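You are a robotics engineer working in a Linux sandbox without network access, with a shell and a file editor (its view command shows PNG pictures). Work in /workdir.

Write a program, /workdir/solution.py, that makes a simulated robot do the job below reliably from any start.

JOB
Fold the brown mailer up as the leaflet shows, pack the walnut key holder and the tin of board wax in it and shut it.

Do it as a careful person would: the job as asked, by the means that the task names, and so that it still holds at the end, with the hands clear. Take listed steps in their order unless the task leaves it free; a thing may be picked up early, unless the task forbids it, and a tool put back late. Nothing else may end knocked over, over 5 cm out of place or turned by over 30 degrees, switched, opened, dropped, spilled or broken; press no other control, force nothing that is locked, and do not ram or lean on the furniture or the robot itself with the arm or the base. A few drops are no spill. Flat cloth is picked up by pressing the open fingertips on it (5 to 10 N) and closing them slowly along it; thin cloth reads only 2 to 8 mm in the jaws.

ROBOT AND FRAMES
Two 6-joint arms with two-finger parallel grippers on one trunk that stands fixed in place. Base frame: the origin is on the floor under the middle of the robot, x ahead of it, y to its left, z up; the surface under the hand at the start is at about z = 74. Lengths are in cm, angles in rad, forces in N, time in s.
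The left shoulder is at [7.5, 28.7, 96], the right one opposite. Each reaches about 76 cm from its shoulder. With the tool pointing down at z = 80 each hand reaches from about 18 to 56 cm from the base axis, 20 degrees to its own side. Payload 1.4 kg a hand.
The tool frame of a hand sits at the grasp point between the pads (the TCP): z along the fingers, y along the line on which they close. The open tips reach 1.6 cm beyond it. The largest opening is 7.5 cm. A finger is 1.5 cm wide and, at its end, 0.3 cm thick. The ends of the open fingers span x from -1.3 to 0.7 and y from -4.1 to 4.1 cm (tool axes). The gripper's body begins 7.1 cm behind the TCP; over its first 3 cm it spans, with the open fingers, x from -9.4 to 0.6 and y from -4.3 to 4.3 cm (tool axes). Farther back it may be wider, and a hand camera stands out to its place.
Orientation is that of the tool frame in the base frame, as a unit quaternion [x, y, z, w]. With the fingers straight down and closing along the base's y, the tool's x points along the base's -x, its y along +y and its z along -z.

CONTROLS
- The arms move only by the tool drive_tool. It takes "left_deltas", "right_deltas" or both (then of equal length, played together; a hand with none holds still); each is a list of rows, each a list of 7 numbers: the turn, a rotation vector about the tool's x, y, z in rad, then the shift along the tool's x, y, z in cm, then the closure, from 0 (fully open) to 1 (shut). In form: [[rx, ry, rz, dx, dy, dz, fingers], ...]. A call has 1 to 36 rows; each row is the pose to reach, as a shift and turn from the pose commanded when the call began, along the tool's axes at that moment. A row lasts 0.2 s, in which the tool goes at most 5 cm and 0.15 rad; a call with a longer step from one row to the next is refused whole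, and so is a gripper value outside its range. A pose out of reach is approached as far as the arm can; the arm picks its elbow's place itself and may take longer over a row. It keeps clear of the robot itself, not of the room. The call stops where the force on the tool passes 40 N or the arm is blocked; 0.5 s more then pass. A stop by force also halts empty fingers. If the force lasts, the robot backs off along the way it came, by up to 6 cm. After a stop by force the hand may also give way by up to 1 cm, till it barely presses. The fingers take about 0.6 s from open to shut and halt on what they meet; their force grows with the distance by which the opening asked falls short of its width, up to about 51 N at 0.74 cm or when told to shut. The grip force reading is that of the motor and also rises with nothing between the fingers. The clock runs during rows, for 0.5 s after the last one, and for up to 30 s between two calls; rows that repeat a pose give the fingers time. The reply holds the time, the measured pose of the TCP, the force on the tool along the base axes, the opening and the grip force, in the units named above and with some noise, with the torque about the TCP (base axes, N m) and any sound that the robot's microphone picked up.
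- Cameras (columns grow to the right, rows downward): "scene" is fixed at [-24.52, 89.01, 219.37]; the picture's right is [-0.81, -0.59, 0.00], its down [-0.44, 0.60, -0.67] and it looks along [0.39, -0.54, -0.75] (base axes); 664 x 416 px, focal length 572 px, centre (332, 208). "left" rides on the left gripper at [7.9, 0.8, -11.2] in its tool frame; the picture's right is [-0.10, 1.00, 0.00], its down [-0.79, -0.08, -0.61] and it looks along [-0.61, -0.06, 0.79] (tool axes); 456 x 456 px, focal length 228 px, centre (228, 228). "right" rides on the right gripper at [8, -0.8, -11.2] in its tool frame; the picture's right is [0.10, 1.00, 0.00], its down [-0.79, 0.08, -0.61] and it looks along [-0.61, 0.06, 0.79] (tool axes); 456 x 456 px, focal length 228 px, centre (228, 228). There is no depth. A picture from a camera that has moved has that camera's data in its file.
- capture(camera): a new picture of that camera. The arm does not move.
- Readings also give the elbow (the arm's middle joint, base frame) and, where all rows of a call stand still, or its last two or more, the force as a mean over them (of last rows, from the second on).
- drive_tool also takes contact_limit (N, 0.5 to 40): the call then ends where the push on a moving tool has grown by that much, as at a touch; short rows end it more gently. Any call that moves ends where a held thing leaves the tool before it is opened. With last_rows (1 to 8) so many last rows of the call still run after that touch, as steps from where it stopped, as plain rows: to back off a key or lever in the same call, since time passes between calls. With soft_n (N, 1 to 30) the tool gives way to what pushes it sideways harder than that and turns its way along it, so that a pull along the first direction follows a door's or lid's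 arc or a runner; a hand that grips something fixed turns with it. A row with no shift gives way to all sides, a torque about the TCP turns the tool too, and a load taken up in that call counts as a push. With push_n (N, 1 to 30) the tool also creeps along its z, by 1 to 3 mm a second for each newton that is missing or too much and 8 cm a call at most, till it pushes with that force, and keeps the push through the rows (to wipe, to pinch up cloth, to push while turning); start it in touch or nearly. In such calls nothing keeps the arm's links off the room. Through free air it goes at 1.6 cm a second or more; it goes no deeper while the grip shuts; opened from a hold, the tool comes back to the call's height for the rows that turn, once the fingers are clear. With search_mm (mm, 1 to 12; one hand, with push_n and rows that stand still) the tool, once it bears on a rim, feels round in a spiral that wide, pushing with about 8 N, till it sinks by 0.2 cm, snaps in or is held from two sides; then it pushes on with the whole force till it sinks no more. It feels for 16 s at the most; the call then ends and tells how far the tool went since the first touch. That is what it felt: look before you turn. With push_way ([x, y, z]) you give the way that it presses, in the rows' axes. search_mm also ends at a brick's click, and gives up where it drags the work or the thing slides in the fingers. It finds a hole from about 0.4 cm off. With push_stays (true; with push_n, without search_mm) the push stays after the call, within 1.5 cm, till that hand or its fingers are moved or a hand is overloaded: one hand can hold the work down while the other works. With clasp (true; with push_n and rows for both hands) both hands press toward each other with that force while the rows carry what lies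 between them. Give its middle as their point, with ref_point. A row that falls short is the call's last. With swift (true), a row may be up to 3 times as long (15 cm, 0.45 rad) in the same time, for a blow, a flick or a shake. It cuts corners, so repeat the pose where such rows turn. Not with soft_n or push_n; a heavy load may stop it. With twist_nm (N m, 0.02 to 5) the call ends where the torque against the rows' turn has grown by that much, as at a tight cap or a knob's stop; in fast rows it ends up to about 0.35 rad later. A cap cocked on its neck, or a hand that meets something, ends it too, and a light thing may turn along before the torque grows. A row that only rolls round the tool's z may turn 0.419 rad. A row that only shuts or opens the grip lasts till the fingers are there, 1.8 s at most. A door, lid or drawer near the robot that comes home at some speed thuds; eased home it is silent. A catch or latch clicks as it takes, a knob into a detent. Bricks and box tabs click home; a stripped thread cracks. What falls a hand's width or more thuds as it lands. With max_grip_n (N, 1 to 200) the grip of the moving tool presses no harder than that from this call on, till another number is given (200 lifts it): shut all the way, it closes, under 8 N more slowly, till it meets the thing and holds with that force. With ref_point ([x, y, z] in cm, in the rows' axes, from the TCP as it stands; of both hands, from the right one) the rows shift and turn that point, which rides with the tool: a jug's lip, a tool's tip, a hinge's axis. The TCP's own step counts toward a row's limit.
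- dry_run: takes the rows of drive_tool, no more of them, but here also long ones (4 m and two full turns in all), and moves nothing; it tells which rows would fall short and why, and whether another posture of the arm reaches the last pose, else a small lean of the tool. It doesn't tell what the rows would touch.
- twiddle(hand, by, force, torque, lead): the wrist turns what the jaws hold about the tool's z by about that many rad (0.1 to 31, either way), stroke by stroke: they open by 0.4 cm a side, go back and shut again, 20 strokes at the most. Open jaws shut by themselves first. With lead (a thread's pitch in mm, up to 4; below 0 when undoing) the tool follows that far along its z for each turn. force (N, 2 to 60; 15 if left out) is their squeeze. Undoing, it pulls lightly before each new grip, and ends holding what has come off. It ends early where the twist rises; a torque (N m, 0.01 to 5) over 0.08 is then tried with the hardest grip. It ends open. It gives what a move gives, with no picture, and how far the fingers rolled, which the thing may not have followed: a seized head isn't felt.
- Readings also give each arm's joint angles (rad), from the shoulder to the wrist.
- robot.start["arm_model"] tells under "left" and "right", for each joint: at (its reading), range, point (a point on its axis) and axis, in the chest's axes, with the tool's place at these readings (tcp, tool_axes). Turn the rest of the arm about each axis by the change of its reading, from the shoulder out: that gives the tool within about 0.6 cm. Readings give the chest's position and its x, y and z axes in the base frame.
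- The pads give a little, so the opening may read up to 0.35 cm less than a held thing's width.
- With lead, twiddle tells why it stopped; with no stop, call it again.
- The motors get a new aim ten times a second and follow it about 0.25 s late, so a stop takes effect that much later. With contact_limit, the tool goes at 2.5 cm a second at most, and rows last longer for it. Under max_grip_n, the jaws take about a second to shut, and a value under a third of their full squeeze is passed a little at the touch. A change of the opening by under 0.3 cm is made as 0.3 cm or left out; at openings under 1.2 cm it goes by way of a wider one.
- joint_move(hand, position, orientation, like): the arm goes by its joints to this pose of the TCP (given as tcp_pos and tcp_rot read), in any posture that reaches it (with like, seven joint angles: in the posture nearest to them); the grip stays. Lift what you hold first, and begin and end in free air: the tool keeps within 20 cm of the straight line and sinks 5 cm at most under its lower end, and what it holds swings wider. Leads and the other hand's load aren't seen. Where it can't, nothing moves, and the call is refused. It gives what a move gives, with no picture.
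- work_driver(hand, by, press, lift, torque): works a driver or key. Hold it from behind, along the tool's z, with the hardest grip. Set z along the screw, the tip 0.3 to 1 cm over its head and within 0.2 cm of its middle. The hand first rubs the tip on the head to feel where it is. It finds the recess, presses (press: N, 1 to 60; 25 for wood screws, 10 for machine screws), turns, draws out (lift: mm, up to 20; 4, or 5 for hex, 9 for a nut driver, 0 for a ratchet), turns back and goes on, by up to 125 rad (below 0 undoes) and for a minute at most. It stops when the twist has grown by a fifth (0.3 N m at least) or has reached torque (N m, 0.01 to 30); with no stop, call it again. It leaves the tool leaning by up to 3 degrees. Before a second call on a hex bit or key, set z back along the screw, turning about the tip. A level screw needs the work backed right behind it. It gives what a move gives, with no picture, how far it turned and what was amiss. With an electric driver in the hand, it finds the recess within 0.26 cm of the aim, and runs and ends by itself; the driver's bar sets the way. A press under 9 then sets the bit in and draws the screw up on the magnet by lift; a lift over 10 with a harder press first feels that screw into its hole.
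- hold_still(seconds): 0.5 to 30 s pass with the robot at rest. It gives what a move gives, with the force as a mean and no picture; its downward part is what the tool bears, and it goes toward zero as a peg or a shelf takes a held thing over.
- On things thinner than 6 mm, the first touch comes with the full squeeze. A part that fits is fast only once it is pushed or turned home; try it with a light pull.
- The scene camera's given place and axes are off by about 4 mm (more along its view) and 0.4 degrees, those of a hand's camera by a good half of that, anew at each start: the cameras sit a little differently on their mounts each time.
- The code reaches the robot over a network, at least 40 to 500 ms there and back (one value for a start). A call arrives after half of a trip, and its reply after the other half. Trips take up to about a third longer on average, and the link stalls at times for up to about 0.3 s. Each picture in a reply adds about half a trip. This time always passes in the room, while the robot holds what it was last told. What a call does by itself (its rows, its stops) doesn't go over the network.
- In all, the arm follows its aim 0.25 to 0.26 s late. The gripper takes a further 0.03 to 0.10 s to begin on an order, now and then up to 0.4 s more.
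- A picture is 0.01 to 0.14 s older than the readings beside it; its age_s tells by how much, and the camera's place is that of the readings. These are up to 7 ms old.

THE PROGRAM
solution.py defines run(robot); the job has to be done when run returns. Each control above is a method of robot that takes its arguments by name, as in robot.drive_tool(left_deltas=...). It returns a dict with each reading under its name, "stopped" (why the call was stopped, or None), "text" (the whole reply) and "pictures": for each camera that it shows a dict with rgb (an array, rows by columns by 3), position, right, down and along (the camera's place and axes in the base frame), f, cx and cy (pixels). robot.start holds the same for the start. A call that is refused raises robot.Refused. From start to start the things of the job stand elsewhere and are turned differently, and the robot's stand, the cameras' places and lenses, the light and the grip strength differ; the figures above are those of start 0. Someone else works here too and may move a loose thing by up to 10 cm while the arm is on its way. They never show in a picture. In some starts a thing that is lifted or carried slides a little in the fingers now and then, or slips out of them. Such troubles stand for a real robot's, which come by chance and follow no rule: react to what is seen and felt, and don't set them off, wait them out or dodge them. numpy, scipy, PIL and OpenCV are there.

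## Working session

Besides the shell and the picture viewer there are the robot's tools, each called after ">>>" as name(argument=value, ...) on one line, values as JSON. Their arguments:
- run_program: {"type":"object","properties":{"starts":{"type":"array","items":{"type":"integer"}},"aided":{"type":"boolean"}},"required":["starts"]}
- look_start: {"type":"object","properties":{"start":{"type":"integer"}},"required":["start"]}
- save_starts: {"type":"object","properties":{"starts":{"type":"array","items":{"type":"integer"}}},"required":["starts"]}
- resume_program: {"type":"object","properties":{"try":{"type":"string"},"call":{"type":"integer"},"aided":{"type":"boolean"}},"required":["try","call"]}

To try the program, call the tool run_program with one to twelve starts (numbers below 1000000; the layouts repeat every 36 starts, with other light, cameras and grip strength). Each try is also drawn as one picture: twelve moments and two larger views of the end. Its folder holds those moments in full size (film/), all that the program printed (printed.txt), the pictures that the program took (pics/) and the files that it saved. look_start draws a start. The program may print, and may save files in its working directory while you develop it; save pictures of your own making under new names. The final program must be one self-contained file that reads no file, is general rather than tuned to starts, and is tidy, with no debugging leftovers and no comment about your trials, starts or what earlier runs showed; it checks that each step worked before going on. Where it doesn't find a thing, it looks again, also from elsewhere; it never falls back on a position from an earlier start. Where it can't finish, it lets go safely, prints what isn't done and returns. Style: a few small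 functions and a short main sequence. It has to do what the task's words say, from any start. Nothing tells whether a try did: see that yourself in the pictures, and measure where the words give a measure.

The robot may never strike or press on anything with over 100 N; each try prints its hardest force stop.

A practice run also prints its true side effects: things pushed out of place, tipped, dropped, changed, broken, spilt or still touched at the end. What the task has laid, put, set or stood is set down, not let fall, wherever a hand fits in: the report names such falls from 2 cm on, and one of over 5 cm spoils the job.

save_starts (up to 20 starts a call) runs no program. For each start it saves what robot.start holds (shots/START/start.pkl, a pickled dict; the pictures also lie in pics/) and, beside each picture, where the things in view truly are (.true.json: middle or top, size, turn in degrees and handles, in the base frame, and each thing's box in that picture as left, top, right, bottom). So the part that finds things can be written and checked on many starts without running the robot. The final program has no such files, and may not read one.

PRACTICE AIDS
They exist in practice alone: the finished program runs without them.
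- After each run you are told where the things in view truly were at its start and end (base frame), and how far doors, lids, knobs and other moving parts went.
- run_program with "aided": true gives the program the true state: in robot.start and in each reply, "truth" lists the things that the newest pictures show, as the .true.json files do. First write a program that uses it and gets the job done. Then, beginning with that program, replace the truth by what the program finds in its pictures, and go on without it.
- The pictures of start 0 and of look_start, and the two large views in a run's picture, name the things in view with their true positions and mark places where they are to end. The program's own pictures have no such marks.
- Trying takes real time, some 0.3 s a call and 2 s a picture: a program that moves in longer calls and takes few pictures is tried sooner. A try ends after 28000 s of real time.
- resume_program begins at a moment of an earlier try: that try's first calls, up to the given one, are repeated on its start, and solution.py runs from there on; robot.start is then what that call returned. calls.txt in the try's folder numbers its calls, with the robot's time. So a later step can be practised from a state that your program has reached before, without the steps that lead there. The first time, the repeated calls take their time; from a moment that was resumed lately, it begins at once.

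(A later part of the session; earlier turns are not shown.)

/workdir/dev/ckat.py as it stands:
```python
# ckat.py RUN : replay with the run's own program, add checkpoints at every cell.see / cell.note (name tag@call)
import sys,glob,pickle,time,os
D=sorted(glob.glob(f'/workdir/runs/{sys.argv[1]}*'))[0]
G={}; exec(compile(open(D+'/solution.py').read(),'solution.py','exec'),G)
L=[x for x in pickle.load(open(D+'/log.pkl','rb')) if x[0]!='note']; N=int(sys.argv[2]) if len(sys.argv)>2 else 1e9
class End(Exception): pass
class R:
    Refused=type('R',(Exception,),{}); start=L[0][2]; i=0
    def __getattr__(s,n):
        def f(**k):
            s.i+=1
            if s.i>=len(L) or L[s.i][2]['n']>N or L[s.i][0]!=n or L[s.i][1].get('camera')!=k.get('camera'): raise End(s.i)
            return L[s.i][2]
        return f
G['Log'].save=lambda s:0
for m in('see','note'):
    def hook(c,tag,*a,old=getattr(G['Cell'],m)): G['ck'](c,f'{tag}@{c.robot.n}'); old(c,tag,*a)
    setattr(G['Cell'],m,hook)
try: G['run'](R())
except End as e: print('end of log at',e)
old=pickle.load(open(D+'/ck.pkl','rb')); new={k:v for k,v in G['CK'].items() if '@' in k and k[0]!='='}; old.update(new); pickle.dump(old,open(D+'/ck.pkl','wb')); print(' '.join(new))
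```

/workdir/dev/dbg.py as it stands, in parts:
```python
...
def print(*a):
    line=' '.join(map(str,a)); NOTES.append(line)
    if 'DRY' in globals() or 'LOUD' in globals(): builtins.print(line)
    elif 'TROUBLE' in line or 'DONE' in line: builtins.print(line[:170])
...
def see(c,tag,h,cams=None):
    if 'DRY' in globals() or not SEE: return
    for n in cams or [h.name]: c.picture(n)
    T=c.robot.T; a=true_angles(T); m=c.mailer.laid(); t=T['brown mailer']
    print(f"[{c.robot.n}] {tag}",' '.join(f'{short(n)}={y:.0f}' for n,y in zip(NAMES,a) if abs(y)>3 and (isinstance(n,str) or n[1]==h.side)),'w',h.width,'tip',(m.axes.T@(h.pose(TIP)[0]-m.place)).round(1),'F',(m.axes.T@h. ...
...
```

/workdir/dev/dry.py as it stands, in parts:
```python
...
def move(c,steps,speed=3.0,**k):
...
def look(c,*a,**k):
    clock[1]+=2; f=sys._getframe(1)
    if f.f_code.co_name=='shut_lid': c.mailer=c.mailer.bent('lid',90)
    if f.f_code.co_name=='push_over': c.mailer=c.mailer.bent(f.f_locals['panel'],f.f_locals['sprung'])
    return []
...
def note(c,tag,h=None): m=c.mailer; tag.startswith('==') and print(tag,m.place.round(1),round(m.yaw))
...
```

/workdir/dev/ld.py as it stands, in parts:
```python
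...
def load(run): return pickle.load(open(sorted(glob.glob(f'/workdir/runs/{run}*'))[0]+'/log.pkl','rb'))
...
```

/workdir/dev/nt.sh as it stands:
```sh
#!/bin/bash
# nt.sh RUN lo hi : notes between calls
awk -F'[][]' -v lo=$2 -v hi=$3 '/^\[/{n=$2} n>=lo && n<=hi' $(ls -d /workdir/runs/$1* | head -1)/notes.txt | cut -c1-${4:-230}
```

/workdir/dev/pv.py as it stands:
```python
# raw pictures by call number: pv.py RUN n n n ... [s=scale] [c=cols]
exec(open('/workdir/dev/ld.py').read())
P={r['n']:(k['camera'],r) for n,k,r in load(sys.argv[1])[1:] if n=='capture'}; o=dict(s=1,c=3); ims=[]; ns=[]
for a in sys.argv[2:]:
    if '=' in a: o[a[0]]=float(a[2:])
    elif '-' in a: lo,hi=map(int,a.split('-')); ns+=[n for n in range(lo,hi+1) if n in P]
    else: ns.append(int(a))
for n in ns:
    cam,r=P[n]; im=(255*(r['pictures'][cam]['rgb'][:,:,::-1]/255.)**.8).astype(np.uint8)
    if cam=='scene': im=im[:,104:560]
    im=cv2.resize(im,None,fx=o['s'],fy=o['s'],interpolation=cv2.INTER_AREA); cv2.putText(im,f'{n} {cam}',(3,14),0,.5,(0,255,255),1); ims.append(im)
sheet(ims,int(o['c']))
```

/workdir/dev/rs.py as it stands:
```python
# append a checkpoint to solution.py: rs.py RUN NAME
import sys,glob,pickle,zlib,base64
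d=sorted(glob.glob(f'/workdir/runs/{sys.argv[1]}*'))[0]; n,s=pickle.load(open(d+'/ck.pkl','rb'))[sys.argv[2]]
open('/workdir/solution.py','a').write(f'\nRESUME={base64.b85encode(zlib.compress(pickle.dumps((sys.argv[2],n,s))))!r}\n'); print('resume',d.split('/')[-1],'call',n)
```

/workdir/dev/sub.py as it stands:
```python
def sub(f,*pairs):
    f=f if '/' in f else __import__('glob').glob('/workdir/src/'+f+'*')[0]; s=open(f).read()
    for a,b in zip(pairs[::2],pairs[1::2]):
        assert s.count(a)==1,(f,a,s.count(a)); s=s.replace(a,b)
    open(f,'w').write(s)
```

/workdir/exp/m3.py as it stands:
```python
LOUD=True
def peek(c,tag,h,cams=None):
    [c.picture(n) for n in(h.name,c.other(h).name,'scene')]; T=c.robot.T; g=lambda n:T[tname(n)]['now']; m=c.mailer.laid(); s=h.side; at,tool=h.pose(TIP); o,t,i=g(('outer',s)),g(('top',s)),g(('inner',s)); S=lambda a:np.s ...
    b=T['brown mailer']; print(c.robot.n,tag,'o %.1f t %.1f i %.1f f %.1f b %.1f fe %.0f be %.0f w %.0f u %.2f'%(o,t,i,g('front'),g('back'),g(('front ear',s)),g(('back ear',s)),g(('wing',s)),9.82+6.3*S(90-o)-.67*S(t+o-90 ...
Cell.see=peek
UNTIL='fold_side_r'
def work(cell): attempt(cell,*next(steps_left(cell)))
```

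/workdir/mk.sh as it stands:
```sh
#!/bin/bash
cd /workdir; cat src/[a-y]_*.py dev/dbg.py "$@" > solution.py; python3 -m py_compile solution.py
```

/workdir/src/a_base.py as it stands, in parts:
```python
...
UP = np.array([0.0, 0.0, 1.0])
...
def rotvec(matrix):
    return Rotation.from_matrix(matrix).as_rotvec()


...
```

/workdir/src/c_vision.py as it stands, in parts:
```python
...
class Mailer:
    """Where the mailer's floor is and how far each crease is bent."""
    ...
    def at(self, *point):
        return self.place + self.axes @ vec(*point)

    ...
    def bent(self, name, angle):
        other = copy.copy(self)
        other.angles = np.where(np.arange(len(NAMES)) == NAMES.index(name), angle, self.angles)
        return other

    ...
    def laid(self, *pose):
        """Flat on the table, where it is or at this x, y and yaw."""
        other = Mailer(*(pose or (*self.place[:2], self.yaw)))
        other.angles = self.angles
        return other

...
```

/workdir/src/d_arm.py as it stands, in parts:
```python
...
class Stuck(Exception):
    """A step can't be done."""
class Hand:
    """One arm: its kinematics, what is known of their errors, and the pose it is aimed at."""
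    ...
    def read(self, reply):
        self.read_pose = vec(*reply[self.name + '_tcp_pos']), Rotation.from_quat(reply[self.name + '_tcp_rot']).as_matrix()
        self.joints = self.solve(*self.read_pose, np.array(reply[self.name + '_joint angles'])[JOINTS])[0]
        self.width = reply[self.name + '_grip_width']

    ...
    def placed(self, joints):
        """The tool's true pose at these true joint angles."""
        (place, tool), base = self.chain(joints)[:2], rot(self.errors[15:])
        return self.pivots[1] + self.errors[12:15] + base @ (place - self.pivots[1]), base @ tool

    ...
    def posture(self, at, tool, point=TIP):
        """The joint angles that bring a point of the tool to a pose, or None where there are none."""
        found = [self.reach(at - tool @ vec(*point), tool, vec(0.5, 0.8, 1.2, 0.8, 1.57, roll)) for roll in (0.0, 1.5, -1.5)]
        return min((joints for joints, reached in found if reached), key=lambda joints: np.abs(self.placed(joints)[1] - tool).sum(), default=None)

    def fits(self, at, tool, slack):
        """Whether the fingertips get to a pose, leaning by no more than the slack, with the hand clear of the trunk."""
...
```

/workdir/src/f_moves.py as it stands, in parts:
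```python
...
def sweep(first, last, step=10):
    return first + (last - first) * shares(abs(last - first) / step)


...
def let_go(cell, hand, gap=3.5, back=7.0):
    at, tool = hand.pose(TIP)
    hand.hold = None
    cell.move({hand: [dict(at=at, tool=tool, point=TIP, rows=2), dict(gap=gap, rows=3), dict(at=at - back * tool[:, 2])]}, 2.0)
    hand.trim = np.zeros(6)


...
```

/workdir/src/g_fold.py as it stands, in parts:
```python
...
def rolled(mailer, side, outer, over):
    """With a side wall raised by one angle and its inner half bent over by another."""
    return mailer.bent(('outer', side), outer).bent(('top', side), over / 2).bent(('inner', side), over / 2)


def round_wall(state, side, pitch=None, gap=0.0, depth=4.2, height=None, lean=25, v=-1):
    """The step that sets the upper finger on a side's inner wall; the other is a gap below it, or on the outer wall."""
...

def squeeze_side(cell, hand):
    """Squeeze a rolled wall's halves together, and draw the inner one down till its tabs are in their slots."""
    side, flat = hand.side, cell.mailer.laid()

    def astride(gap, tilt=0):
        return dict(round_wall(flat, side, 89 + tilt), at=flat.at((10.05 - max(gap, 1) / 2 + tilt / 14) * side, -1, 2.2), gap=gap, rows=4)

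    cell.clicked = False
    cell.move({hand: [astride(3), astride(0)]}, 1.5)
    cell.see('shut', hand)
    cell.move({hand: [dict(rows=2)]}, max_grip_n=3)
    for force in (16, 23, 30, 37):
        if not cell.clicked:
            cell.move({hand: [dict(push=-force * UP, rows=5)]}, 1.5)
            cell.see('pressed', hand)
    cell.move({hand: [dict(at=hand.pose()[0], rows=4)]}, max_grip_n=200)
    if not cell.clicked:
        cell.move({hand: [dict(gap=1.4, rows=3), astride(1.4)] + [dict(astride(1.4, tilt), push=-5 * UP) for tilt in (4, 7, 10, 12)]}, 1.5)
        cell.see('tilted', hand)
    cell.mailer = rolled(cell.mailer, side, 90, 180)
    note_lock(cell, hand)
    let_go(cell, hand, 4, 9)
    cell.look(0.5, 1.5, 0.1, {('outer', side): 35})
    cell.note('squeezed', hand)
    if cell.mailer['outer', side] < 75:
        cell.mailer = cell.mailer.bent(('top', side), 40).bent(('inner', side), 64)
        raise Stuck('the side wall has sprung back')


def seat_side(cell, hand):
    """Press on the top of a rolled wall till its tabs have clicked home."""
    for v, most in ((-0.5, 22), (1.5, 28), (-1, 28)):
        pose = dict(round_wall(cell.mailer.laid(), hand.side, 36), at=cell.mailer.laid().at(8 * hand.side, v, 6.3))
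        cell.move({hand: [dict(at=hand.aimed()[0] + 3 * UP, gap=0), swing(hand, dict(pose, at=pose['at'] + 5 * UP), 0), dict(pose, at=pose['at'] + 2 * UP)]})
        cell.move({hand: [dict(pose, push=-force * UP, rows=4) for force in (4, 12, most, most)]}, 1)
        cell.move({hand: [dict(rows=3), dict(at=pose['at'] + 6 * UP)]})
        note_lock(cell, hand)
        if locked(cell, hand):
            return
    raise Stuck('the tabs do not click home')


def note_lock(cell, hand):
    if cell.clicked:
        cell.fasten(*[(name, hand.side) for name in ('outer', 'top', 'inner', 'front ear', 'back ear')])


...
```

>>> resume_program(try="094_start10", call=269, aided=true)

```text
start 10: the program ran to its end; ended at 649 s after 46 calls; force stops 0; side effects: none; picture: runs/100_start10/film.png
truly, at the start (base frame, cm): brown mailer middle [47.2, -4.5, 74.1], turned 47.0 degrees; walnut key holder middle [47.4, 33.0, 74.9], turned -123.0 degrees; brown mailer inside top [47.0, -4.3, 74.3], turned 47.0 degrees; tin of board wax middle [46.5, -28.8, 74.9], turned -32.0 degrees; brown mailer tuck flap middle [28.0, 13.7, 74.1], turned to -0.0 degrees (shut 90.0, open 0.0); brown mailer lid middle [34.2, 7.8, 74.1], turned to -0.0 degrees (shut 90.0, open 0.0); brown mailer right lid wing middle [41.7, 15.9, 74.1], turned to 0.0 degrees (shut 90.0, open 0.0); brown mailer left lid wing middle [26.6, -0.2, 74.1], turned to -0.0 degrees (shut 90.0, open 0.0); brown mailer back wall middle [40.7, 1.7, 74.1], turned to -0.0 degrees (shut 90.0, open 0.0); brown mailer right back ear middle [49.1, 10.4, 74.1], turned to 0.0 degrees (shut 90.0, open 0.0); brown mailer left back ear middle [32.4, -7.2, 74.1], turned to 0.0 degrees (shut 90.0, open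 0.0); brown mailer right outer wall middle [56.2, 4.9, 74.1], turned to -0.0 degrees (shut 90.0, open 0.0); brown mailer left outer wall middle [38.3, -14.0, 74.1], turned to -0.0 degrees (shut 90.0, open 0.0); brown mailer right wall top middle [58.6, 7.5, 74.1], turned to 0.0 degrees (shut 90.0, open 0.0); brown mailer left wall top middle [35.9, -16.5, 74.1], turned to 0.0 degrees (shut 90.0, open 0.0); brown mailer right inner wall middle [60.9, 9.9, 74.1], turned to 0.0 degrees (shut 90.0, open 0.0)
truly, at the end (base frame, cm): brown mailer middle [40.6, 9.1, 74.1], turned -82.0 degrees; walnut key holder middle [38.7, 48.5, 74.9], turned 180.0 degrees; brown mailer inside top [41.0, 9.1, 74.3], turned -82.0 degrees; tin of board wax middle [46.5, -28.8, 74.9], turned -32.0 degrees; brown mailer left lid wing middle [46.5, 21.0, 86.2], turned to 5.9 degrees (shut 90.0, open 0.0); brown mailer left inner wall middle [39.1, 20.6, 81.6], turned to 77.0 degrees (shut 90.0, open 0.0); brown mailer left wall top middle [38.8, 22.9, 79.4], turned to 14.1 degrees (shut 90.0, open 0.0); brown mailer right lid wing middle [49.7, -0.8, 86.1], turned to 0.1 degrees (shut 90.0, open 0.0); brown mailer tuck flap middle [49.4, 10.3, 94.5], turned to 0.1 degrees (shut 90.0, open 0.0); brown mailer right front ear middle [38.4, -1.5, 77.3], turned to 74.2 degrees (shut 90.0, open 0.0); brown mailer left outer wall middle [39.0, 20.8, 76.6], turned to 51.2 degrees (shut 90.0, open 0.0); brown mailer left front ear middle [35.8, 18.3, 77.3], turned to 83.7 degrees (shut 90.0, open 0.0); brown mailer left back ear middle [43.0, 19.4, 77.5], turned to 80.2 degrees (shut 90.0, open 0.0); brown mailer lid middle [48.2, 10.1, 86.1], turned to -0.0 degrees (shut 90.0, open 0.0); brown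 mailer right back ear middle [45.7, -0.3, 77.5], turned to 80.6 degrees (shut 90.0, open 0.0); brown mailer right inner wall middle [43.3, -10.7, 74.3], turned to 0.6 degrees (shut 90.0, open 0.0)
truly, parts that move: brown mailer tuck flap turns from 90 (shut) to 0 (open) degrees: -0 at the start, -0 to 0.1 on the way, 0.1 at the end; brown mailer lid turns from 90 (shut) to 0 (open) degrees: -0 at the start, -0 to 0.3 on the way, -0 at the end; brown mailer right lid wing turns from 90 (shut) to 0 (open) degrees: 0 at the start, 0 to 0.1 on the way, 0.1 at the end; brown mailer left lid wing turns from 90 (shut) to 0 (open) degrees: -0 at the start, -0 to 7.5 on the way, 5.9 at the end; brown mailer back wall turns from 90 (shut) to 0 (open) degrees: -0 at the start, -0 to 92.3 on the way, 90.5 at the end; brown mailer right back ear turns from 90 (shut) to 0 (open) degrees: 0 at the start, 0 to 97 on the way, 80.6 at the end; brown mailer left back ear turns from 90 (shut) to 0 (open) degrees: 0 at the start, 0 to 89.4 on the way, 80.2 at the end; brown mailer right outer wall turns from 90 (shut) to 0 (open) degrees: -0 at the start, -0 to 3.1 on the way, 2.1 at the end
[286] stood: [42.5  8.4  0.2] -90 t0 true [42.5  9.   0.2] -90 t0 q[148  17] front=86/83 back=79/80 Rfe=74/74 Lfe=74/87 Lbe=76/87 Lo=80/78 Lt=53/41 Li=52/64 | tip [-8.9 -0.9  6.4] F [ 3.  2. -1.] w 7.5
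291 rolled o 88.5 t -5.1 i 118.9 f 92.0 b 87.4 fe 127 be 89 w 6 u 4.14 gap 5.91 47.9 tip [-6.9 -1.3  3.9] F [  4.   8. -29.] [42.4, 8.8, 74.1] -89.0 
295 shut o 87.7 t -11.3 i 128.0 f 91.9 b 87.6 fe 117 be 89 w 6 u 4.40 gap 5.49 46.9 tip [-6.5 -0.6  4.3] F [ -3.   5. -12.] [43.0, 8.1, 74.1] -90.0 
300 pressed o 84.1 t 10.7 i 112.6 f 91.8 b 87.6 fe 106 be 89 w 6 u 4.73 gap 5.51 4.1 tip [-6.7  0.   3.3] F [ -4.  -0. -15.] [43.0, 8.2, 74.1] -91.0 
304 pressed o 88.9 t 30.0 i 122.4 f 91.5 b 88.4 fe 90 be 89 w 6 u 6.54 gap 5.26 5.3 tip [-7.  -0.1  2.5] F [ -4.  -3. -16.] [41.6, 8.5, 74.2] -85.0 
[306] TROUBLE stopped in row 8 (left hand): the arm was blocked; the commanded pose is now the measured one ['fold_side:1363', 'squeeze_side:1309', 'move:654']
[315] == fold_side_l: [40.8  8.5  0.1] -83 t0 true [40.6  9.1  0.1] -82 t0 q[410  72] back=81/88 Rfe=74/74 Rbe=88/81 Lfe=74/84 Lbe=76/80 Lo=53/51 Lt=41/14 Li=52/77
DONE
```

```bash
cd /workdir && cat exp/m3.py > exp/m4.py && cat >> exp/m4.py <<'EOF'
def roll_side(cell, hand):
    side, flat = hand.side, cell.mailer.laid()
    def step(angle):
        depth, height = np.interp(angle, (55, 90, 150), (3.7, 3.9, 4.8)), np.interp(angle, (55, 90, 150), (2.2, 2, 1.6))
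        return dict(round_wall(rolled(flat, side, 90, angle), side, depth=depth, height=height), push=-np.interp(angle, (40, 90), (0, 4)) * UP, rows=2)
    on_top = round_wall(rolled(flat, side, 90, 170).bent(('inner', side), 40), side, depth=2.3, height=2.2)
    cell.move({hand: [step(a) for a in sweep(45, 65)]},1.5); cell.see('65',hand)
    cell.move({hand: [step(a) for a in sweep(65, 95)]},1.5); cell.see('95',hand)
    for force in (4,14): cell.move({hand: [dict(on_top, push=-force * UP, rows=5)]},1.5); cell.see('corner',hand)
    raise Enough
EOF
./mk.sh exp/m4.py && python3 dev/rs.py 094_start10 fold_side_l 2>&1 | tail -1
```

```text
resume 094_start10 call 269
```

>>> resume_program(try="094_start10", call=269, aided=true)

```text
start 10: the program ran to its end; ended at 621 s after 34 calls; force stops 0; side effects: order box right back ear is still touched; order box left side is still touched; order box left inner is still touched; picture: runs/101_start10/film.png
truly, at the start (base frame, cm): brown mailer middle [47.2, -4.5, 74.1], turned 47.0 degrees; walnut key holder middle [47.4, 33.0, 74.9], turned -123.0 degrees; brown mailer inside top [47.0, -4.3, 74.3], turned 47.0 degrees; tin of board wax middle [46.5, -28.8, 74.9], turned -32.0 degrees; brown mailer tuck flap middle [28.0, 13.7, 74.1], turned to -0.0 degrees (shut 90.0, open 0.0); brown mailer lid middle [34.2, 7.8, 74.1], turned to -0.0 degrees (shut 90.0, open 0.0); brown mailer right lid wing middle [41.7, 15.9, 74.1], turned to 0.0 degrees (shut 90.0, open 0.0); brown mailer left lid wing middle [26.6, -0.2, 74.1], turned to -0.0 degrees (shut 90.0, open 0.0); brown mailer back wall middle [40.7, 1.7, 74.1], turned to -0.0 degrees (shut 90.0, open 0.0); brown mailer right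 back ear middle [49.1, 10.4, 74.1], turned to 0.0 degrees (shut 90.0, open 0.0); brown mailer left back ear middle [32.4, -7.2, 74.1], turned to 0.0 degrees (shut 90.0, open 0.0); brown mailer right outer wall middle [56.2, 4.9, 74.1], turned to -0.0 degrees (shut 90.0, open 0.0); brown mailer left outer wall middle [38.3, -14.0, 74.1], turned to -0.0 degrees (shut 90.0, open 0.0); brown mailer right wall top middle [58.6, 7.5, 74.1], turned to 0.0 degrees (shut 90.0, open 0.0); brown mailer left wall top middle [35.9, -16.5, 74.1], turned to 0.0 degrees (shut 90.0, open 0.0); brown mailer right inner wall middle [60.9, 9.9, 74.1], turned to 0.0 degrees (shut 90.0, open 0.0)
truly, at the end (base frame, cm): brown mailer middle [42.6, 8.9, 74.2], turned -90.0 degrees; walnut key holder middle [38.7, 48.5, 74.9], turned 180.0 degrees; brown mailer inside top [43.0, 8.9, 74.3], turned -90.0 degrees; tin of board wax middle [46.5, -28.8, 74.9], turned -32.0 degrees; brown mailer right back ear middle [46.0, -0.7, 77.3], turned to 88.1 degrees (shut 90.0, open 0.0); brown mailer left inner wall middle [42.6, 18.8, 80.4], turned to 113.8 degrees (shut 90.0, open 0.0); brown mailer left front ear middle [39.0, 18.6, 77.4], turned to 85.1 degrees (shut 90.0, open 0.0); brown mailer left outer wall middle [42.6, 20.1, 77.0], turned to 62.6 degrees (shut 90.0, open 0.0); brown mailer left wall top middle [42.6, 21.7, 80.1], turned to 2.9 degrees (shut 90.0, open 0.0); brown mailer left back ear middle [46.0, 18.5, 77.3], turned to 86.6 degrees (shut 90.0, open 0.0); brown mailer right front ear middle [38.9, -1.3, 77.4], turned to 74.4 degrees (shut 90.0, open 0.0); brown mailer right outer wall middle [42.6, -4.1, 74.2], turned to 0.5 degrees (shut 90.0, open 0.0); brown mailer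 right wall top middle [42.6, -7.6, 74.2], turned to 0.0 degrees (shut 90.0, open 0.0); brown mailer right lid wing middle [48.9, -2.2, 86.3], turned to 0.1 degrees (shut 90.0, open 0.0); brown mailer back wall middle [48.6, 8.8, 77.3], turned to 87.8 degrees (shut 90.0, open 0.0); brown mailer left lid wing middle [48.7, 19.9, 86.3], turned to 6.1 degrees (shut 90.0, open 0.0)
truly, parts that move: brown mailer tuck flap turns from 90 (shut) to 0 (open) degrees: -0 at the start, -0 to 0.1 on the way, 0.1 at the end; brown mailer lid turns from 90 (shut) to 0 (open) degrees: -0 at the start, -0 to 0.3 on the way, 0.2 at the end; brown mailer right lid wing turns from 90 (shut) to 0 (open) degrees: 0 at the start, 0 to 0.1 on the way, 0.1 at the end; brown mailer left lid wing turns from 90 (shut) to 0 (open) degrees: -0 at the start, -0 to 7.5 on the way, 6.1 at the end; brown mailer back wall turns from 90 (shut) to 0 (open) degrees: -0 at the start, -0 to 92.3 on the way, 87.8 at the end; brown mailer right back ear turns from 90 (shut) to 0 (open) degrees: 0 at the start, 0 to 88.2 on the way, 88.1 at the end; brown mailer left back ear turns from 90 (shut) to 0 (open) degrees: 0 at the start, 0 to 88.3 on the way, 86.6 at the end; brown mailer right outer wall turns from 90 (shut) to 0 (open) degrees: -0 at the start, -0 to 0.5 on the way, 0.5 at the end
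[286] stood: [42.7  8.5  0.2] -91 t0 true [42.6  9.   0.2] -91 t0 q[151  13] front=86/83 back=80/80 Rfe=74/74 Lfe=74/87 Lbe=76/87 Lo=80/78 Lt=53/41 Li=52/64 | tip [-8.9 -1.   6.4] F [ 2.  1. -0.] w 7.5
291 65 o 59.4 t 41.8 i 65.2 f 83.0 b 87.7 fe 82 be 86 w 6 u 6.68 gap 7.5 0.1 tip [-8.6 -1.2  4.2] F [ 2.  1. -1.] [42.6, 8.9, 74.1] -90.0 
295 95 o 66.5 t 24.8 i 89.6 f 81.5 b 87.8 fe 97 be 87 w 6 u 5.92 gap 6.61 10.3 tip [-8.1 -1.2  3.9] F [ 2.  1. -6.] [42.6, 8.9, 74.1] -90.0 
299 corner o 63.4 t 2.7 i 112.6 f 81.5 b 87.8 fe 85 be 87 w 6 u 6.51 gap 6.29 53.3 tip [-8.6 -1.1  3.9] F [ 0.  1. -5.] [42.6, 8.9, 74.1] -90.0 
303 corner o 62.7 t 2.9 i 113.7 f 81.5 b 87.8 fe 85 be 87 w 6 u 6.59 gap 6.17 46.5 tip [-8.5 -1.1  4. ] F [  0.   1. -15.] [42.6, 8.9, 74.2] -90.0
```

```bash
cd /workdir && python3 - <<'EOF'
exec(open('dev/sub.py').read())
sub('g_','def roll_side(cell, hand):','def roll_side(cell, hand, sprung):',
'''        depth, height = np.interp(angle, (55, 90, 150), (3.7, 3.9, 4.8)), np.interp(angle, (55, 90, 150), (2.2, 2, 1.6))
        return dict(round_wall(rolled(flat, side, 90, angle), side, depth=depth, height=height), push=-np.interp(angle, (40, 90), (0, 4)) * UP, rows=2)
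''','''        depth, height = np.interp(angle, (55, 90, 150), (3.7, 3.9, 4.8)), np.interp(angle, (55, 90, 150), (2.2, 2, 1.6))
        if sprung and angle < 120:  # its inner half gives nothing to push against
            return dict(round_wall(rolled(flat, side, 92, angle + 25), side, depth=3, height=3.3), rows=2)
        return dict(round_wall(rolled(flat, side, 90, angle), side, depth=depth, height=height), push=-np.interp(angle, (40, 90), (0, 4)) * UP, rows=2)
''','    roll_side(cell, hand)\n','    roll_side(cell, hand, sprung)\n')
EOF
./mk.sh exp/m3.py && python3 dev/rs.py 094_start10 fold_side_l 2>&1 | tail -1
```

```text
resume 094_start10 call 269
```

>>> resume_program(try="094_start10", call=269, aided=true)

```text
start 10: the program ran to its end; ended at 666 s after 57 calls; force stops 0; side effects: none; picture: runs/102_start10/film.png
truly, at the start (base frame, cm): brown mailer middle [47.2, -4.5, 74.1], turned 47.0 degrees; walnut key holder middle [47.4, 33.0, 74.9], turned -123.0 degrees; brown mailer inside top [47.0, -4.3, 74.3], turned 47.0 degrees; tin of board wax middle [46.5, -28.8, 74.9], turned -32.0 degrees; brown mailer tuck flap middle [28.0, 13.7, 74.1], turned to -0.0 degrees (shut 90.0, open 0.0); brown mailer lid middle [34.2, 7.8, 74.1], turned to -0.0 degrees (shut 90.0, open 0.0); brown mailer right lid wing middle [41.7, 15.9, 74.1], turned to 0.0 degrees (shut 90.0, open 0.0); brown mailer left lid wing middle [26.6, -0.2, 74.1], turned to -0.0 degrees (shut 90.0, open 0.0); brown mailer back wall middle [40.7, 1.7, 74.1], turned to -0.0 degrees (shut 90.0, open 0.0); brown mailer right back ear middle [49.1, 10.4, 74.1], turned to 0.0 degrees (shut 90.0, open 0.0); brown mailer left back ear middle [32.4, -7.2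, 74.1], turned to 0.0 degrees (shut 90.0, open 0.0); brown mailer right outer wall middle [56.2, 4.9, 74.1], turned to -0.0 degrees (shut 90.0, open 0.0); brown mailer left outer wall middle [38.3, -14.0, 74.1], turned to -0.0 degrees (shut 90.0, open 0.0); brown mailer right wall top middle [58.6, 7.5, 74.1], turned to 0.0 degrees (shut 90.0, open 0.0); brown mailer left wall top middle [35.9, -16.5, 74.1], turned to 0.0 degrees (shut 90.0, open 0.0); brown mailer right inner wall middle [60.9, 9.9, 74.1], turned to 0.0 degrees (shut 90.0, open 0.0)
truly, at the end (base frame, cm): brown mailer middle [42.5, 9.0, 74.1], turned -89.0 degrees; walnut key holder middle [38.7, 48.5, 74.9], turned 180.0 degrees; brown mailer inside top [42.9, 9.0, 74.3], turned -89.0 degrees; tin of board wax middle [46.5, -28.8, 74.9], turned -32.0 degrees; brown mailer left lid wing middle [49.7, 20.1, 86.2], turned to 6.0 degrees (shut 90.0, open 0.0); brown mailer right lid wing middle [50.3, -2.0, 86.1], turned to 0.1 degrees (shut 90.0, open 0.0); brown mailer left inner wall middle [42.3, 19.9, 80.8], turned to 67.1 degrees (shut 90.0, open 0.0); brown mailer left wall top middle [42.3, 22.8, 79.4], turned to 41.1 degrees (shut 90.0, open 0.0); brown mailer right front ear middle [38.9, -1.3, 77.5], turned to 74.3 degrees (shut 90.0, open 0.0); brown mailer left front ear middle [38.7, 18.8, 77.5], turned to 81.0 degrees (shut 90.0, open 0.0); brown mailer left outer wall middle [42.3, 20.8, 76.6], turned to 50.5 degrees (shut 90.0, open 0.0); brown mailer tuck flap middle [51.3, 9.1, 94.5], turned to 0.1 degrees (shut 90.0, open 0.0); brown mailer left back ear middle [46.1, 19.0, 77.5], turned to 80.0 degrees (shut 90.0, open 0.0); brown mailer right back ear middle [46.4, -0.9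, 77.5], turned to 80.8 degrees (shut 90.0, open 0.0); brown mailer right inner wall middle [42.8, -11.0, 74.2], turned to -0.0 degrees (shut 90.0, open 0.0); brown mailer right wall top middle [42.7, -7.5, 74.2], turned to 0.0 degrees (shut 90.0, open 0.0)
truly, parts that move: brown mailer tuck flap turns from 90 (shut) to 0 (open) degrees: -0 at the start, -0 to 0.1 on the way, 0.1 at the end; brown mailer lid turns from 90 (shut) to 0 (open) degrees: -0 at the start, -0 to 0.3 on the way, 0.2 at the end; brown mailer right lid wing turns from 90 (shut) to 0 (open) degrees: 0 at the start, 0 to 0.1 on the way, 0.1 at the end; brown mailer left lid wing turns from 90 (shut) to 0 (open) degrees: -0 at the start, -0 to 7.5 on the way, 6 at the end; brown mailer back wall turns from 90 (shut) to 0 (open) degrees: -0 at the start, -0 to 92.3 on the way, 81.6 at the end; brown mailer right back ear turns from 90 (shut) to 0 (open) degrees: 0 at the start, 0 to 88.7 on the way, 80.8 at the end; brown mailer left back ear turns from 90 (shut) to 0 (open) degrees: 0 at the start, 0 to 89.4 on the way, 80 at the end; brown mailer right outer wall turns from 90 (shut) to 0 (open) degrees: -0 at the start, -0 to 0.5 on the way, 0.4 at the end
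[286] stood: [42.9  8.5  0.2] -91 t1 true [42.8  9.1  0.2] -91 t0 q[136  19] front=83/83 back=80/81 Rfe=74/74 Lfe=74/86 Lbe=76/86 Lo=82/74 Lt=50/41 Li=51/64 | tip [-9.1 -1.   6.4] F [ 3.  1. -1.] w 7.5
291 rolled o 88.6 t 61.5 i 96.4 f 82.3 b 88.0 fe 89 be 89 w 6 u 6.84 gap 3.38 0.5 tip [-8.5 -2.4  1.1] F [-1.  0. -3.] [42.6, 9.0, 74.1] -90.0 
295 shut o 90.0 t 67.3 i 112.7 f 82.6 b 88.7 fe 90 be 89 w 6 u 9.20 gap 0.86 58.0 tip [-9.4 -1.7  1.7] F [-0.  1. -0.] [42.7, 8.9, 74.2] -90.0 
300 pressed o 90.0 t 68.1 i 111.9 f 82.7 b 88.2 fe 90 be 89 w 6 u 9.20 gap 0.93 5.9 tip [-9.3 -1.6  1.7] F [ -1.  -1. -13.] [42.7, 8.9, 74.1] -90.0 
304 pressed o 90.0 t 70.0 i 110.0 f 82.9 b 88.1 fe 90 be 89 w 6 u 9.19 gap 0.97 4.3 tip [-9.3 -2.3  0.4] F [-2. -4. -9.] [42.6, 8.9, 74.1] -90.0 
308 pressed o 90.0 t 70.2 i 109.8 f 82.9 b 88.1 fe 90 be 89 w 6 u 9.19 gap 0.97 4.3 tip [-9.3 -2.3  0.3] F [ -2.  -4. -11.] [42.6, 8.9, 74.1] -90.0 
312 pressed o 90.0 t 70.4 i 109.7 f 82.9 b 88.2 fe 90 be 89 w 6 u 9.20 gap 0.97 4.7 tip [-9.3 -2.3  0.3] F [ -2.  -4. -11.] [42.6, 8.9, 74.1] -90.0 
317 tilted o 90.4 t 69.8 i 110.2 f 83.0 b 88.2 fe 90 be 89 w 6 u 9.19 gap 1.48 6.5 tip [-9.5 -2.1  1.1] F [-1. -1.  3.] [42.6, 9.0, 74.1] -90.0 
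[320] squeezed: [42.6  8.4  0.2] -90 t0 true [42.5  8.9  0.1] -89 t0 q[167  41] front=83/83 Rfe=75/74 Lfe=74/81 Lbe=76/89 Lo=47/51 Lt=90/41 Li=90/67 | tip [-8.6 -5.   9.1] F [ 0. -1.  4.] w 3.95
[320] TROUBLE the side wall has sprung back ['fold_side:1365', 'squeeze_side:1324']
[326] == fold_side_l: [42.6  8.3  0.1] -90 t0 true [42.5  9.   0.1] -89 t0 q[449  37] front=83/83 back=81/88 Rfe=75/74 Rbe=88/81 Lfe=74/81 Lbe=76/80 Lo=47/50 Lt=52/41 Li=57/67
DONE
```

```bash
cd /workdir && cat > /tmp/q.py <<'EOF'
exec(open('/workdir/dev/ld.py').read())
for s in (0,5):
  st=pickle.load(open(f'shots/{s}/start.pkl','rb'))
  for name in('left','right'):
    h=Hand(st,name)
    if s: continue
    for x,y in((38.5,6),(40,8),(42.5,8),(40,14),(42.5,18)):
        out=[]
        for lean in(25,45,52,60):
            m=Mailer(x,y,-90); side=h.side
            tool=round_wall(m,side,89,lean=lean)['tool']; at=m.at(9.5*side,-1 if lean==25 else 2.5,1.5)
            q=h.posture(at,tool)
            out.append(None if q is None else f"{lean}: {q[1:5].round(1)} e{np.linalg.norm(rotvec(h.placed(q)[1]@tool.T)):.2f} {h.fits(at,tool,.2)*1}")
        print(name,x,y,out)
EOF
python3 /tmp/q.py; python3 dev/pv.py 102 293 s=2 c=1
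```

```text
left 38.5 6 ['25: [0.4 2.3 0.  1.7] e0.00 1', '45: [ 0.4  2.5 -0.5  1.9] e0.00 1', '52: [ 0.5  2.6 -0.8  2. ] e0.00 1', '60: [ 0.6  2.7 -1.1  2.1] e0.00 1']
left 40 8 ['25: [0.4 2.3 0.  1.7] e0.00 1', '45: [ 0.5  2.5 -0.5  1.9] e0.00 1', '52: [ 0.5  2.6 -0.8  1.9] e0.00 1', '60: [ 0.6  2.7 -1.1  2. ] e0.00 1']
left 42.5 8 ['25: [0.5 2.2 0.1 1.7] e0.00 1', '45: [ 0.5  2.4 -0.5  1.8] e0.00 1', '52: [ 0.5  2.5 -0.7  1.9] e0.00 1', '60: [ 0.6  2.6 -1.1  1.9] e0.00 1']
left 40 14 ['25: [ 0.4  2.4 -0.   1.6] e0.00 1', '45: [ 0.4  2.6 -0.6  1.7] e0.00 1', '52: [ 0.5  2.7 -0.9  1.8] e0.00 1', '60: [ 0.6  2.8 -1.3  1.8] e0.00 1']
left 42.5 18 ['25: [0.4 2.3 0.  1.6] e0.00 1', '45: [ 0.5  2.5 -0.6  1.6] e0.00 1', '52: [ 0.5  2.6 -0.9  1.6] e0.00 1', '60: [ 0.6  2.7 -1.2  1.6] e0.00 1']
right 38.5 6 ['25: [0.6 1.9 0.3 1.8] e0.00 1', '45: [ 0.6  2.1 -0.2  2.1] e0.00 1', '52: [ 0.6  2.2 -0.4  2.2] e0.00 1', '60: [ 0.7  2.3 -0.7  2.3] e0.00 1']
right 40 8 ['25: [0.7 1.8 0.3 1.8] e0.00 1', '45: [ 0.7  2.  -0.1  2.1] e0.00 1', '52: [ 0.7  2.1 -0.3  2.2] e0.00 1', '60: [ 0.7  2.2 -0.6  2.3] e0.00 1']
right 42.5 8 ['25: [0.7 1.7 0.4 1.8] e0.00 1', '45: [ 0.7  1.9 -0.1  2.1] e0.00 1', '52: [ 0.7  2.  -0.3  2.2] e0.00 1', '60: [ 0.8  2.1 -0.6  2.3] e0.00 1']
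right 40 14 ['25: [0.8 1.5 0.5 1.9] e0.00 1', '45: [0.8 1.8 0.  2.1] e0.00 1', '52: [ 0.8  1.8 -0.1  2.2] e0.00 1', '60: [ 0.8  1.9 -0.4  2.4] e0.00 1']
right 42.5 18 ['25: [1.  1.2 0.6 1.9] e0.00 1', '45: [0.9 1.5 0.2 2.1] e0.00 1', '52: [0.9 1.6 0.  2.3] e0.00 1', '60: [ 0.9  1.7 -0.2  2.4] e0.00 1']
```

View /workdir/view/a.png

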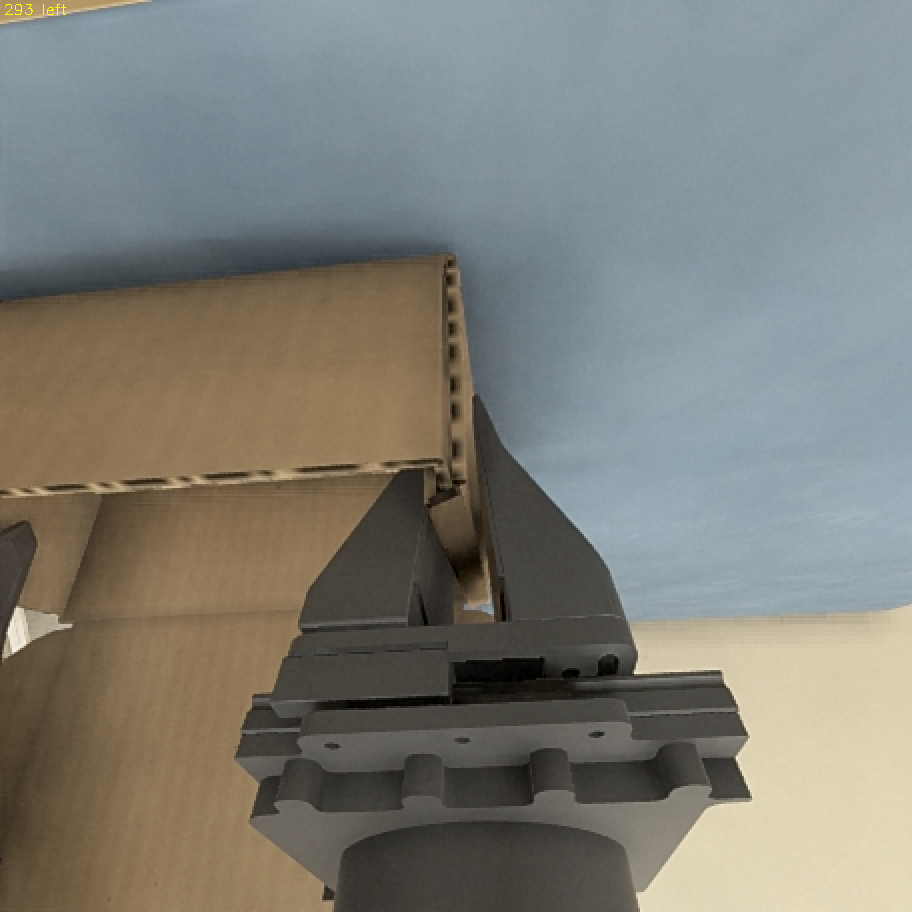

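```bash
cd /workdir && python3 dev/ckat.py 102 292 2>&1 | tail -1; cat exp/m3.py > exp/m5.py && cat >> exp/m5.py <<'EOF'
def work(cell):
    hand=cell.left
    side, flat = hand.side, cell.mailer.laid()
    def astride(gap, z):
        return dict(round_wall(flat, side, 89, lean=50), at=flat.at((10.05 - max(gap, 1) / 2) * side, 2.3, z), gap=gap, rows=4)
    cell.clicked = False
    cell.move({hand: [astride(3,2.6)]}, 1.5); cell.see('astride', hand)
    cell.move({hand: [astride(0,2.6)]}, 1.5); cell.see('shut', hand)
    cell.move({hand: [dict(rows=2)]}, max_grip_n=3)
    for force in (12, 20, 28):
        cell.move({hand: [dict(astride(0,1.6),push=-force * UP, rows=5)]}, 1.5)
        cell.see('pressed', hand)
EOF
./mk.sh exp/m5.py && python3 dev/rs.py 102 rolled@288 2>&1 | tail -1
```

```text
stood@286 rolled@288 shut@292
resume 102_start10 call 288
```

>>> resume_program(try="102_start10", call=288, aided=true)

```text
start 10: the program ran to its end; ended at 634 s after 21 calls; force stops 0; side effects: order box right back ear is still touched; order box left side is still touched; order box left inner is still touched; order box left roll is still touched; picture: runs/103_start10/film.png
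truly, at the start (base frame, cm): brown mailer middle [47.2, -4.5, 74.1], turned 47.0 degrees; walnut key holder middle [47.4, 33.0, 74.9], turned -123.0 degrees; brown mailer inside top [47.0, -4.3, 74.3], turned 47.0 degrees; tin of board wax middle [46.5, -28.8, 74.9], turned -32.0 degrees; brown mailer tuck flap middle [28.0, 13.7, 74.1], turned to -0.0 degrees (shut 90.0, open 0.0); brown mailer lid middle [34.2, 7.8, 74.1], turned to -0.0 degrees (shut 90.0, open 0.0); brown mailer right lid wing middle [41.7, 15.9, 74.1], turned to 0.0 degrees (shut 90.0, open 0.0); brown mailer left lid wing middle [26.6, -0.2, 74.1], turned to -0.0 degrees (shut 90.0, open 0.0); brown mailer back wall middle [40.7, 1.7, 74.1], turned to -0.0 degrees (shut 90.0, open 0.0); brown mailer right back ear middle [49.1, 10.4, 74.1], turned to 0.0 degrees (shut 90.0, open 0.0); brown mailer left back ear middle [32.4, -7.2, 74.1], turned to 0.0 degrees (shut 90.0, open 0.0); brown mailer right outer wall middle [56.2, 4.9, 74.1], turned to -0.0 degrees (shut 90.0, open 0.0); brown mailer left outer wall middle [38.3, -14.0, 74.1], turned to -0.0 degrees (shut 90.0, open 0.0); brown mailer right wall top middle [58.6, 7.5, 74.1], turned to 0.0 degrees (shut 90.0, open 0.0); brown mailer left wall top middle [35.9, -16.5, 74.1], turned to 0.0 degrees (shut 90.0, open 0.0); brown mailer right inner wall middle [60.9, 9.9, 74.1], turned to 0.0 degrees (shut 90.0, open 0.0)
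truly, at the end (base frame, cm): brown mailer middle [42.8, 9.0, 74.1], turned -91.0 degrees; walnut key holder middle [38.7, 48.5, 74.9], turned 180.0 degrees; brown mailer inside top [43.2, 8.9, 74.3], turned -91.0 degrees; tin of board wax middle [46.5, -28.8, 74.9], turned -32.0 degrees; brown mailer left outer wall middle [43.1, 18.8, 77.3], turned to 89.7 degrees (shut 90.0, open 0.0); brown mailer left inner wall middle [43.0, 18.1, 77.5], turned to 98.9 degrees (shut 90.0, open 0.0); brown mailer right back ear middle [46.0, -0.7, 77.2], turned to 86.9 degrees (shut 90.0, open 0.0); brown mailer left wall top middle [43.0, 18.5, 80.5], turned to 81.4 degrees (shut 90.0, open 0.0); brown mailer left front ear middle [39.6, 18.5, 77.3], turned to 89.5 degrees (shut 90.0, open 0.0); brown mailer right front ear middle [39.1, -1.2, 77.3], turned to 74.3 degrees (shut 90.0, open 0.0); brown mailer right outer wall middle [42.6, -4.0, 74.2], turned to 0.4 degrees (shut 90.0, open 0.0); brown mailer right wall top middle [42.5, -7.5, 74.2], turned to 0.0 degrees (shut 90.0, open 0.0); brown mailer right lid wing middle [48.9, -2.2, 86.3], turned to 0.1 degrees (shut 90.0, open 0.0); brown mailer back wall middle [48.8, 8.8, 77.3], turned to 88.2 degrees (shut 90.0, open 0.0); brown mailer left lid wing middle [49.1, 19.8, 86.3], turned to 6.0 degrees (shut 90.0, open 0.0); brown mailer right inner wall middle [42.4, -11.0, 74.2], turned to -0.0 degrees (shut 90.0, open 0.0)
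truly, parts that move: brown mailer tuck flap turns from 90 (shut) to 0 (open) degrees: -0 at the start, -0 to 0.1 on the way, 0.1 at the end; brown mailer lid turns from 90 (shut) to 0 (open) degrees: -0 at the start, -0 to 0.3 on the way, 0.2 at the end; brown mailer right lid wing turns from 90 (shut) to 0 (open) degrees: 0 at the start, 0 to 0.1 on the way, 0.1 at the end; brown mailer left lid wing turns from 90 (shut) to 0 (open) degrees: -0 at the start, -0 to 7.5 on the way, 6 at the end; brown mailer back wall turns from 90 (shut) to 0 (open) degrees: -0 at the start, -0 to 92.3 on the way, 88.2 at the end; brown mailer right back ear turns from 90 (shut) to 0 (open) degrees: 0 at the start, 0 to 88.6 on the way, 86.9 at the end; brown mailer left back ear turns from 90 (shut) to 0 (open) degrees: 0 at the start, 0 to 89.4 on the way, 89.4 at the end; brown mailer right outer wall turns from 90 (shut) to 0 (open) degrees: -0 at the start, -0 to 0.5 on the way, 0.4 at the end
292 astride o 88.6 t 59.9 i 97.3 f 82.3 b 88.0 fe 89 be 89 w 6 u 6.78 gap 3.0 0.3 tip [-8.5  1.5  1.9] F [-1. -2.  4.] [42.8, 9.1, 74.1] -91.0 
296 shut o 90.1 t 66.8 i 113.2 f 82.3 b 88.2 fe 90 be 89 w 6 u 9.20 gap 0.84 58.2 tip [-9.5  1.6  1.9] F [ 0.  4. -3.] [42.9, 8.9, 74.2] -91.0 
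301 pressed o 89.7 t 76.5 i 103.7 f 82.3 b 88.2 fe 90 be 89 w 6 u 9.19 gap 0.93 3.9 tip [-9.3  1.9  1.9] F [  0.   7. -20.] [42.8, 9.0, 74.1] -91.0 
   SOUND 302 heard: click, click
305 pressed o 89.7 t 80.7 i 99.6 f 82.3 b 88.2 fe 90 be 89 w 6 u 9.19 gap 0.93 4.8 tip [-9.4  1.6  1.5] F [ -0.   7. -23.] [42.8, 9.0, 74.1] -91.0 CLICK
309 pressed o 89.7 t 81.4 i 99.0 f 82.3 b 88.2 fe 90 be 89 w 6 u 9.20 gap 0.93 4.6 tip [-9.4  1.6  1.5] F [ -0.   7. -23.] [42.8, 9.0, 74.1] -91.0 CLICK
DONE
```

```bash
cd /workdir && python3 - <<'EOF'
exec(open('dev/sub.py').read())
s=open('src/g_fold.py').read()
a,b=s.index('def squeeze_side'),s.index('def seat_side')
new='''def squeeze_side(cell, hand):
    """Squeeze a rolled wall's halves together, and press its top with the palm till the tabs click into their slots."""
    side, flat = hand.side, cell.mailer.laid()

    def astride(gap, height):
        return dict(round_wall(flat, side, 89, lean=50), at=flat.at((10.05 - max(gap, 1) / 2) * side, 2.3, height), gap=gap, rows=4)

    cell.clicked = False
    cell.move({hand: [astride(3, 3), astride(0, 3)]}, 1.5)
    cell.see('shut', hand)
    cell.move({hand: [dict(rows=2)]}, max_grip_n=3)
    for force in (10, 18, 26):
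        if not cell.clicked:
            cell.move({hand: [dict(astride(0, 1.7), push=-force * UP)]}, 1.5)
            cell.see('pressed', hand)
    cell.mailer = rolled(cell.mailer, side, 90, 180)
    note_lock(cell, hand)
    let_go(cell, hand, 4, 10)
    cell.look(0.5, 1.5, 0.1, {('outer', side): 35})
    cell.note('squeezed', hand)
    if cell.mailer['outer', side] < 75:
        cell.mailer = cell.mailer.bent(('top', side), 40).bent(('inner', side), 64)
        raise Stuck('the side wall has sprung back')


'''
open('src/g_fold.py','w').write(s[:a]+new+s[b:])
EOF
dev/nt.sh 094_start33 425 520 260; dev/nt.sh 094_start13 370 470 200 | grep TROUBLE; grep -n "TROUBLE" runs/094_start27/notes.txt | cut -c1-220
```

```text
[427] == fold_tuck_l: [39.6  8.7  0. ] -102 t0 true [39.4  8.1  0.1] -103 t0 q[405   0] tuck=53/51 Rw=88/96 Lw=92/95
[430] lowered: [39.4  8.7  0.1] -102 t0 true [39.4  8.1  0.1] -103 t0 q[282   1] lid=43/44 tuck=64/65 Rw=88/96 Lw=92/95 | tip [ 1.6 -1.7 13.7] F [ 1. -0. -1.] w 7.5
[436] bent: [39.4  8.8  0.1] -101 t1 true [39.3  8.1  0.1] -103 t0 q[125  39] lid=50/44 tuck=107/112 Rw=88/96 Lw=92/95 | tip [ 1.4 -0.4 12.4] F [ 2.  5. -7.] w 7.5
[439] bent: [39.3  8.9  0.1] -102 t1 true [39.3  8.1  0.1] -103 t0 q[121  12] lid=42/42 tuck=120/120 Rw=87/96 Lw=92/95 | tip [ 1.5  0.2 12.1] F [ 3.  5. -8.] w 7.5
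[445] held: [35.8 10.  -0.2] -101 t1 true [35.7  9.1  0.1] -101 t0 q[353 120] lid=85/27 tuck=100/85 Rw=87/96 Lw=92/95 | tip [ 2.3  1.3 10.2] F [-1. -5. -1.] w 5.3
[447] TROUBLE stopped in row 10 (left hand): the arm was blocked; the commanded pose is now the measured one ['shut_lid:1574', 'move:654']
[457] == shut_lid_l: [31.4 14.7  0.1] -101 t0 true [31.4 14.3  0.1] -101 t0 q[405  19] lid=21/22 tuck=104/68 Rw=94/96 Lw=96/95
[475] lowered: [39.1  8.6  0.2] -94 t1 true [39.   7.8  0.1] -94 t0 q[269   9] lid=40/40 tuck=78/78 Rw=95/95 Lw=95/95 | tip [ 0.1 -1.8 13. ] F [ 1. -0. -3.] w 7.5
[481] bent: [38.8  8.6  0.2] -94 t1 true [38.6  7.9  0.1] -95 t0 q[68 12] lid=38/23 tuck=122/69 Rw=95/95 Lw=95/95 | tip [ 1.3  1.1 12.7] F [ 1.  2. -2.] w 7.5
[484] bent: [38.8  8.6  0.2] -95 t1 true [38.6  7.9  0.1] -95 t0 q[77 16] lid=39/22 tuck=128/69 Rw=95/95 Lw=95/95 | tip [ 1.5  0.8 12.1] F [ 1.  0. -1.] w 7.5
[490] held: [34.6  9.1 -0.1] -94 t0 true [34.4  8.1  0.1] -95 t0 q[288 126] lid=83/26 tuck=99/85 Rw=95/95 Lw=96/95 | tip [ 2.1  1.3 10.2] F [ 1. -2. -4.] w 5.3
[492] TROUBLE stopped in row 9 (left hand): the arm was blocked; the commanded pose is now the measured one ['shut_lid:1574', 'move:654']
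[501] == shut_lid_l: [29.4 13.1  0.1] -96 t0 true [29.3 12.7  0.1] -97 t0 q[334  30] lid=16/19 tuck=100/65 Rw=94/95 Lw=94/95
[507] TROUBLE the right hand missed the front ['shut_lid:1560', 'bring:1207', 'hold_front:1194', 'take:900', 'shut:878']
[515] == shut_lid_l: [32.4 20.8  0.1] -98 t0 true [32.4 20.4  0.1] -98 t0 q[406  14] lid=22/24 tuck=101/69 Rw=94/95 Lw=93/95
[371] TROUBLE the left hand does not reach [50.9  7.6 97.3] ['fold_wing:1473', 'take:899', 'fork:892', 'swing:859']
[374] TROUBLE fold wing fails ['work:1685']
47:[373] TROUBLE the left hand does not reach [50.9  7.6 97.3] ['fold_wing:1473', 'take:899', 'fork:892', 'swing:859']
```

```bash
cd /workdir && grep -h "lowered\|bent:\|held:" runs/094_start27/notes.txt runs/092*/notes.txt | tail -8 | cut -c1-220; python3 dev/pv.py 094_start33 428-445 s=0.75 c=4
```

```text
[462] lowered: [39.7  8.7  0.1] -102 t0 true [40.5  8.6  0.1] -102 t0 q[271   2] lid=46/46 tuck=63/63 Rw=88/96 Lw=97/102 | tip [ 1.4 -1.8 13.4] F [ 1. -0. -2.] w 7.5
[468] bent: [39.5  8.9  0.1] -101 t0 true [40.5  8.6  0.1] -102 t0 q[181   0] lid=48/49 tuck=107/107 Rw=88/96 Lw=97/102 | tip [ 1.4 -0.9 12. ] F [ 2.  5. -5.] w 7.5
[471] bent: [39.5  8.9  0.1] -101 t1 true [40.5  8.6  0.1] -102 t0 q[155   0] lid=49/51 tuck=116/114 Rw=89/96 Lw=97/102 | tip [ 1.4 -0.7 11.7] F [ 2.  5. -4.] w 7.5
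[477] held: [38.3  9.3  0.1] -102 t0 true [39.   9.   0.1] -102 t0 q[294   3] lid=69/67 tuck=100/109 Rw=89/96 Lw=97/102 | tip [ 1.9 -3.2  8.3] F [-0. -1. -2.] w 4.73
[474] lowered: [40.3  8.8  0. ] -103 t1 true [40.7  8.7  0.1] -103 t0 q[282   1] lid=46/46 tuck=62/64 Rw=95/102 Lw=96/102 | tip [ 1.4 -2.4 13.2] F [ 1. -0. -3.] w 7.5
[482] bent: [40.2  8.9  0.1] -102 t1 true [40.7  8.6  0.1] -103 t0 q[152   5] lid=48/46 tuck=119/115 Rw=95/102 Lw=95/102 | tip [ 1.3 -0.3 11.8] F [ 2.  5. -5.] w 7.5
[486] bent: [40.3  8.9  0. ] -102 t1 true [40.7  8.6  0.1] -103 t0 q[156   1] lid=48/48 tuck=116/115 Rw=95/102 Lw=95/102 | tip [ 1.4 -0.5 11.6] F [ 2.  5. -6.] w 7.5
[493] held: [39.4  9.2  0.1] -104 t1 true [39.7  8.9  0.1] -105 t0 q[285   0] lid=71/70 tuck=100/103 Rw=95/102 Lw=95/102 | tip [ 1.8 -3.5  8.1] F [-1. -2. -0.] w 4.8
```

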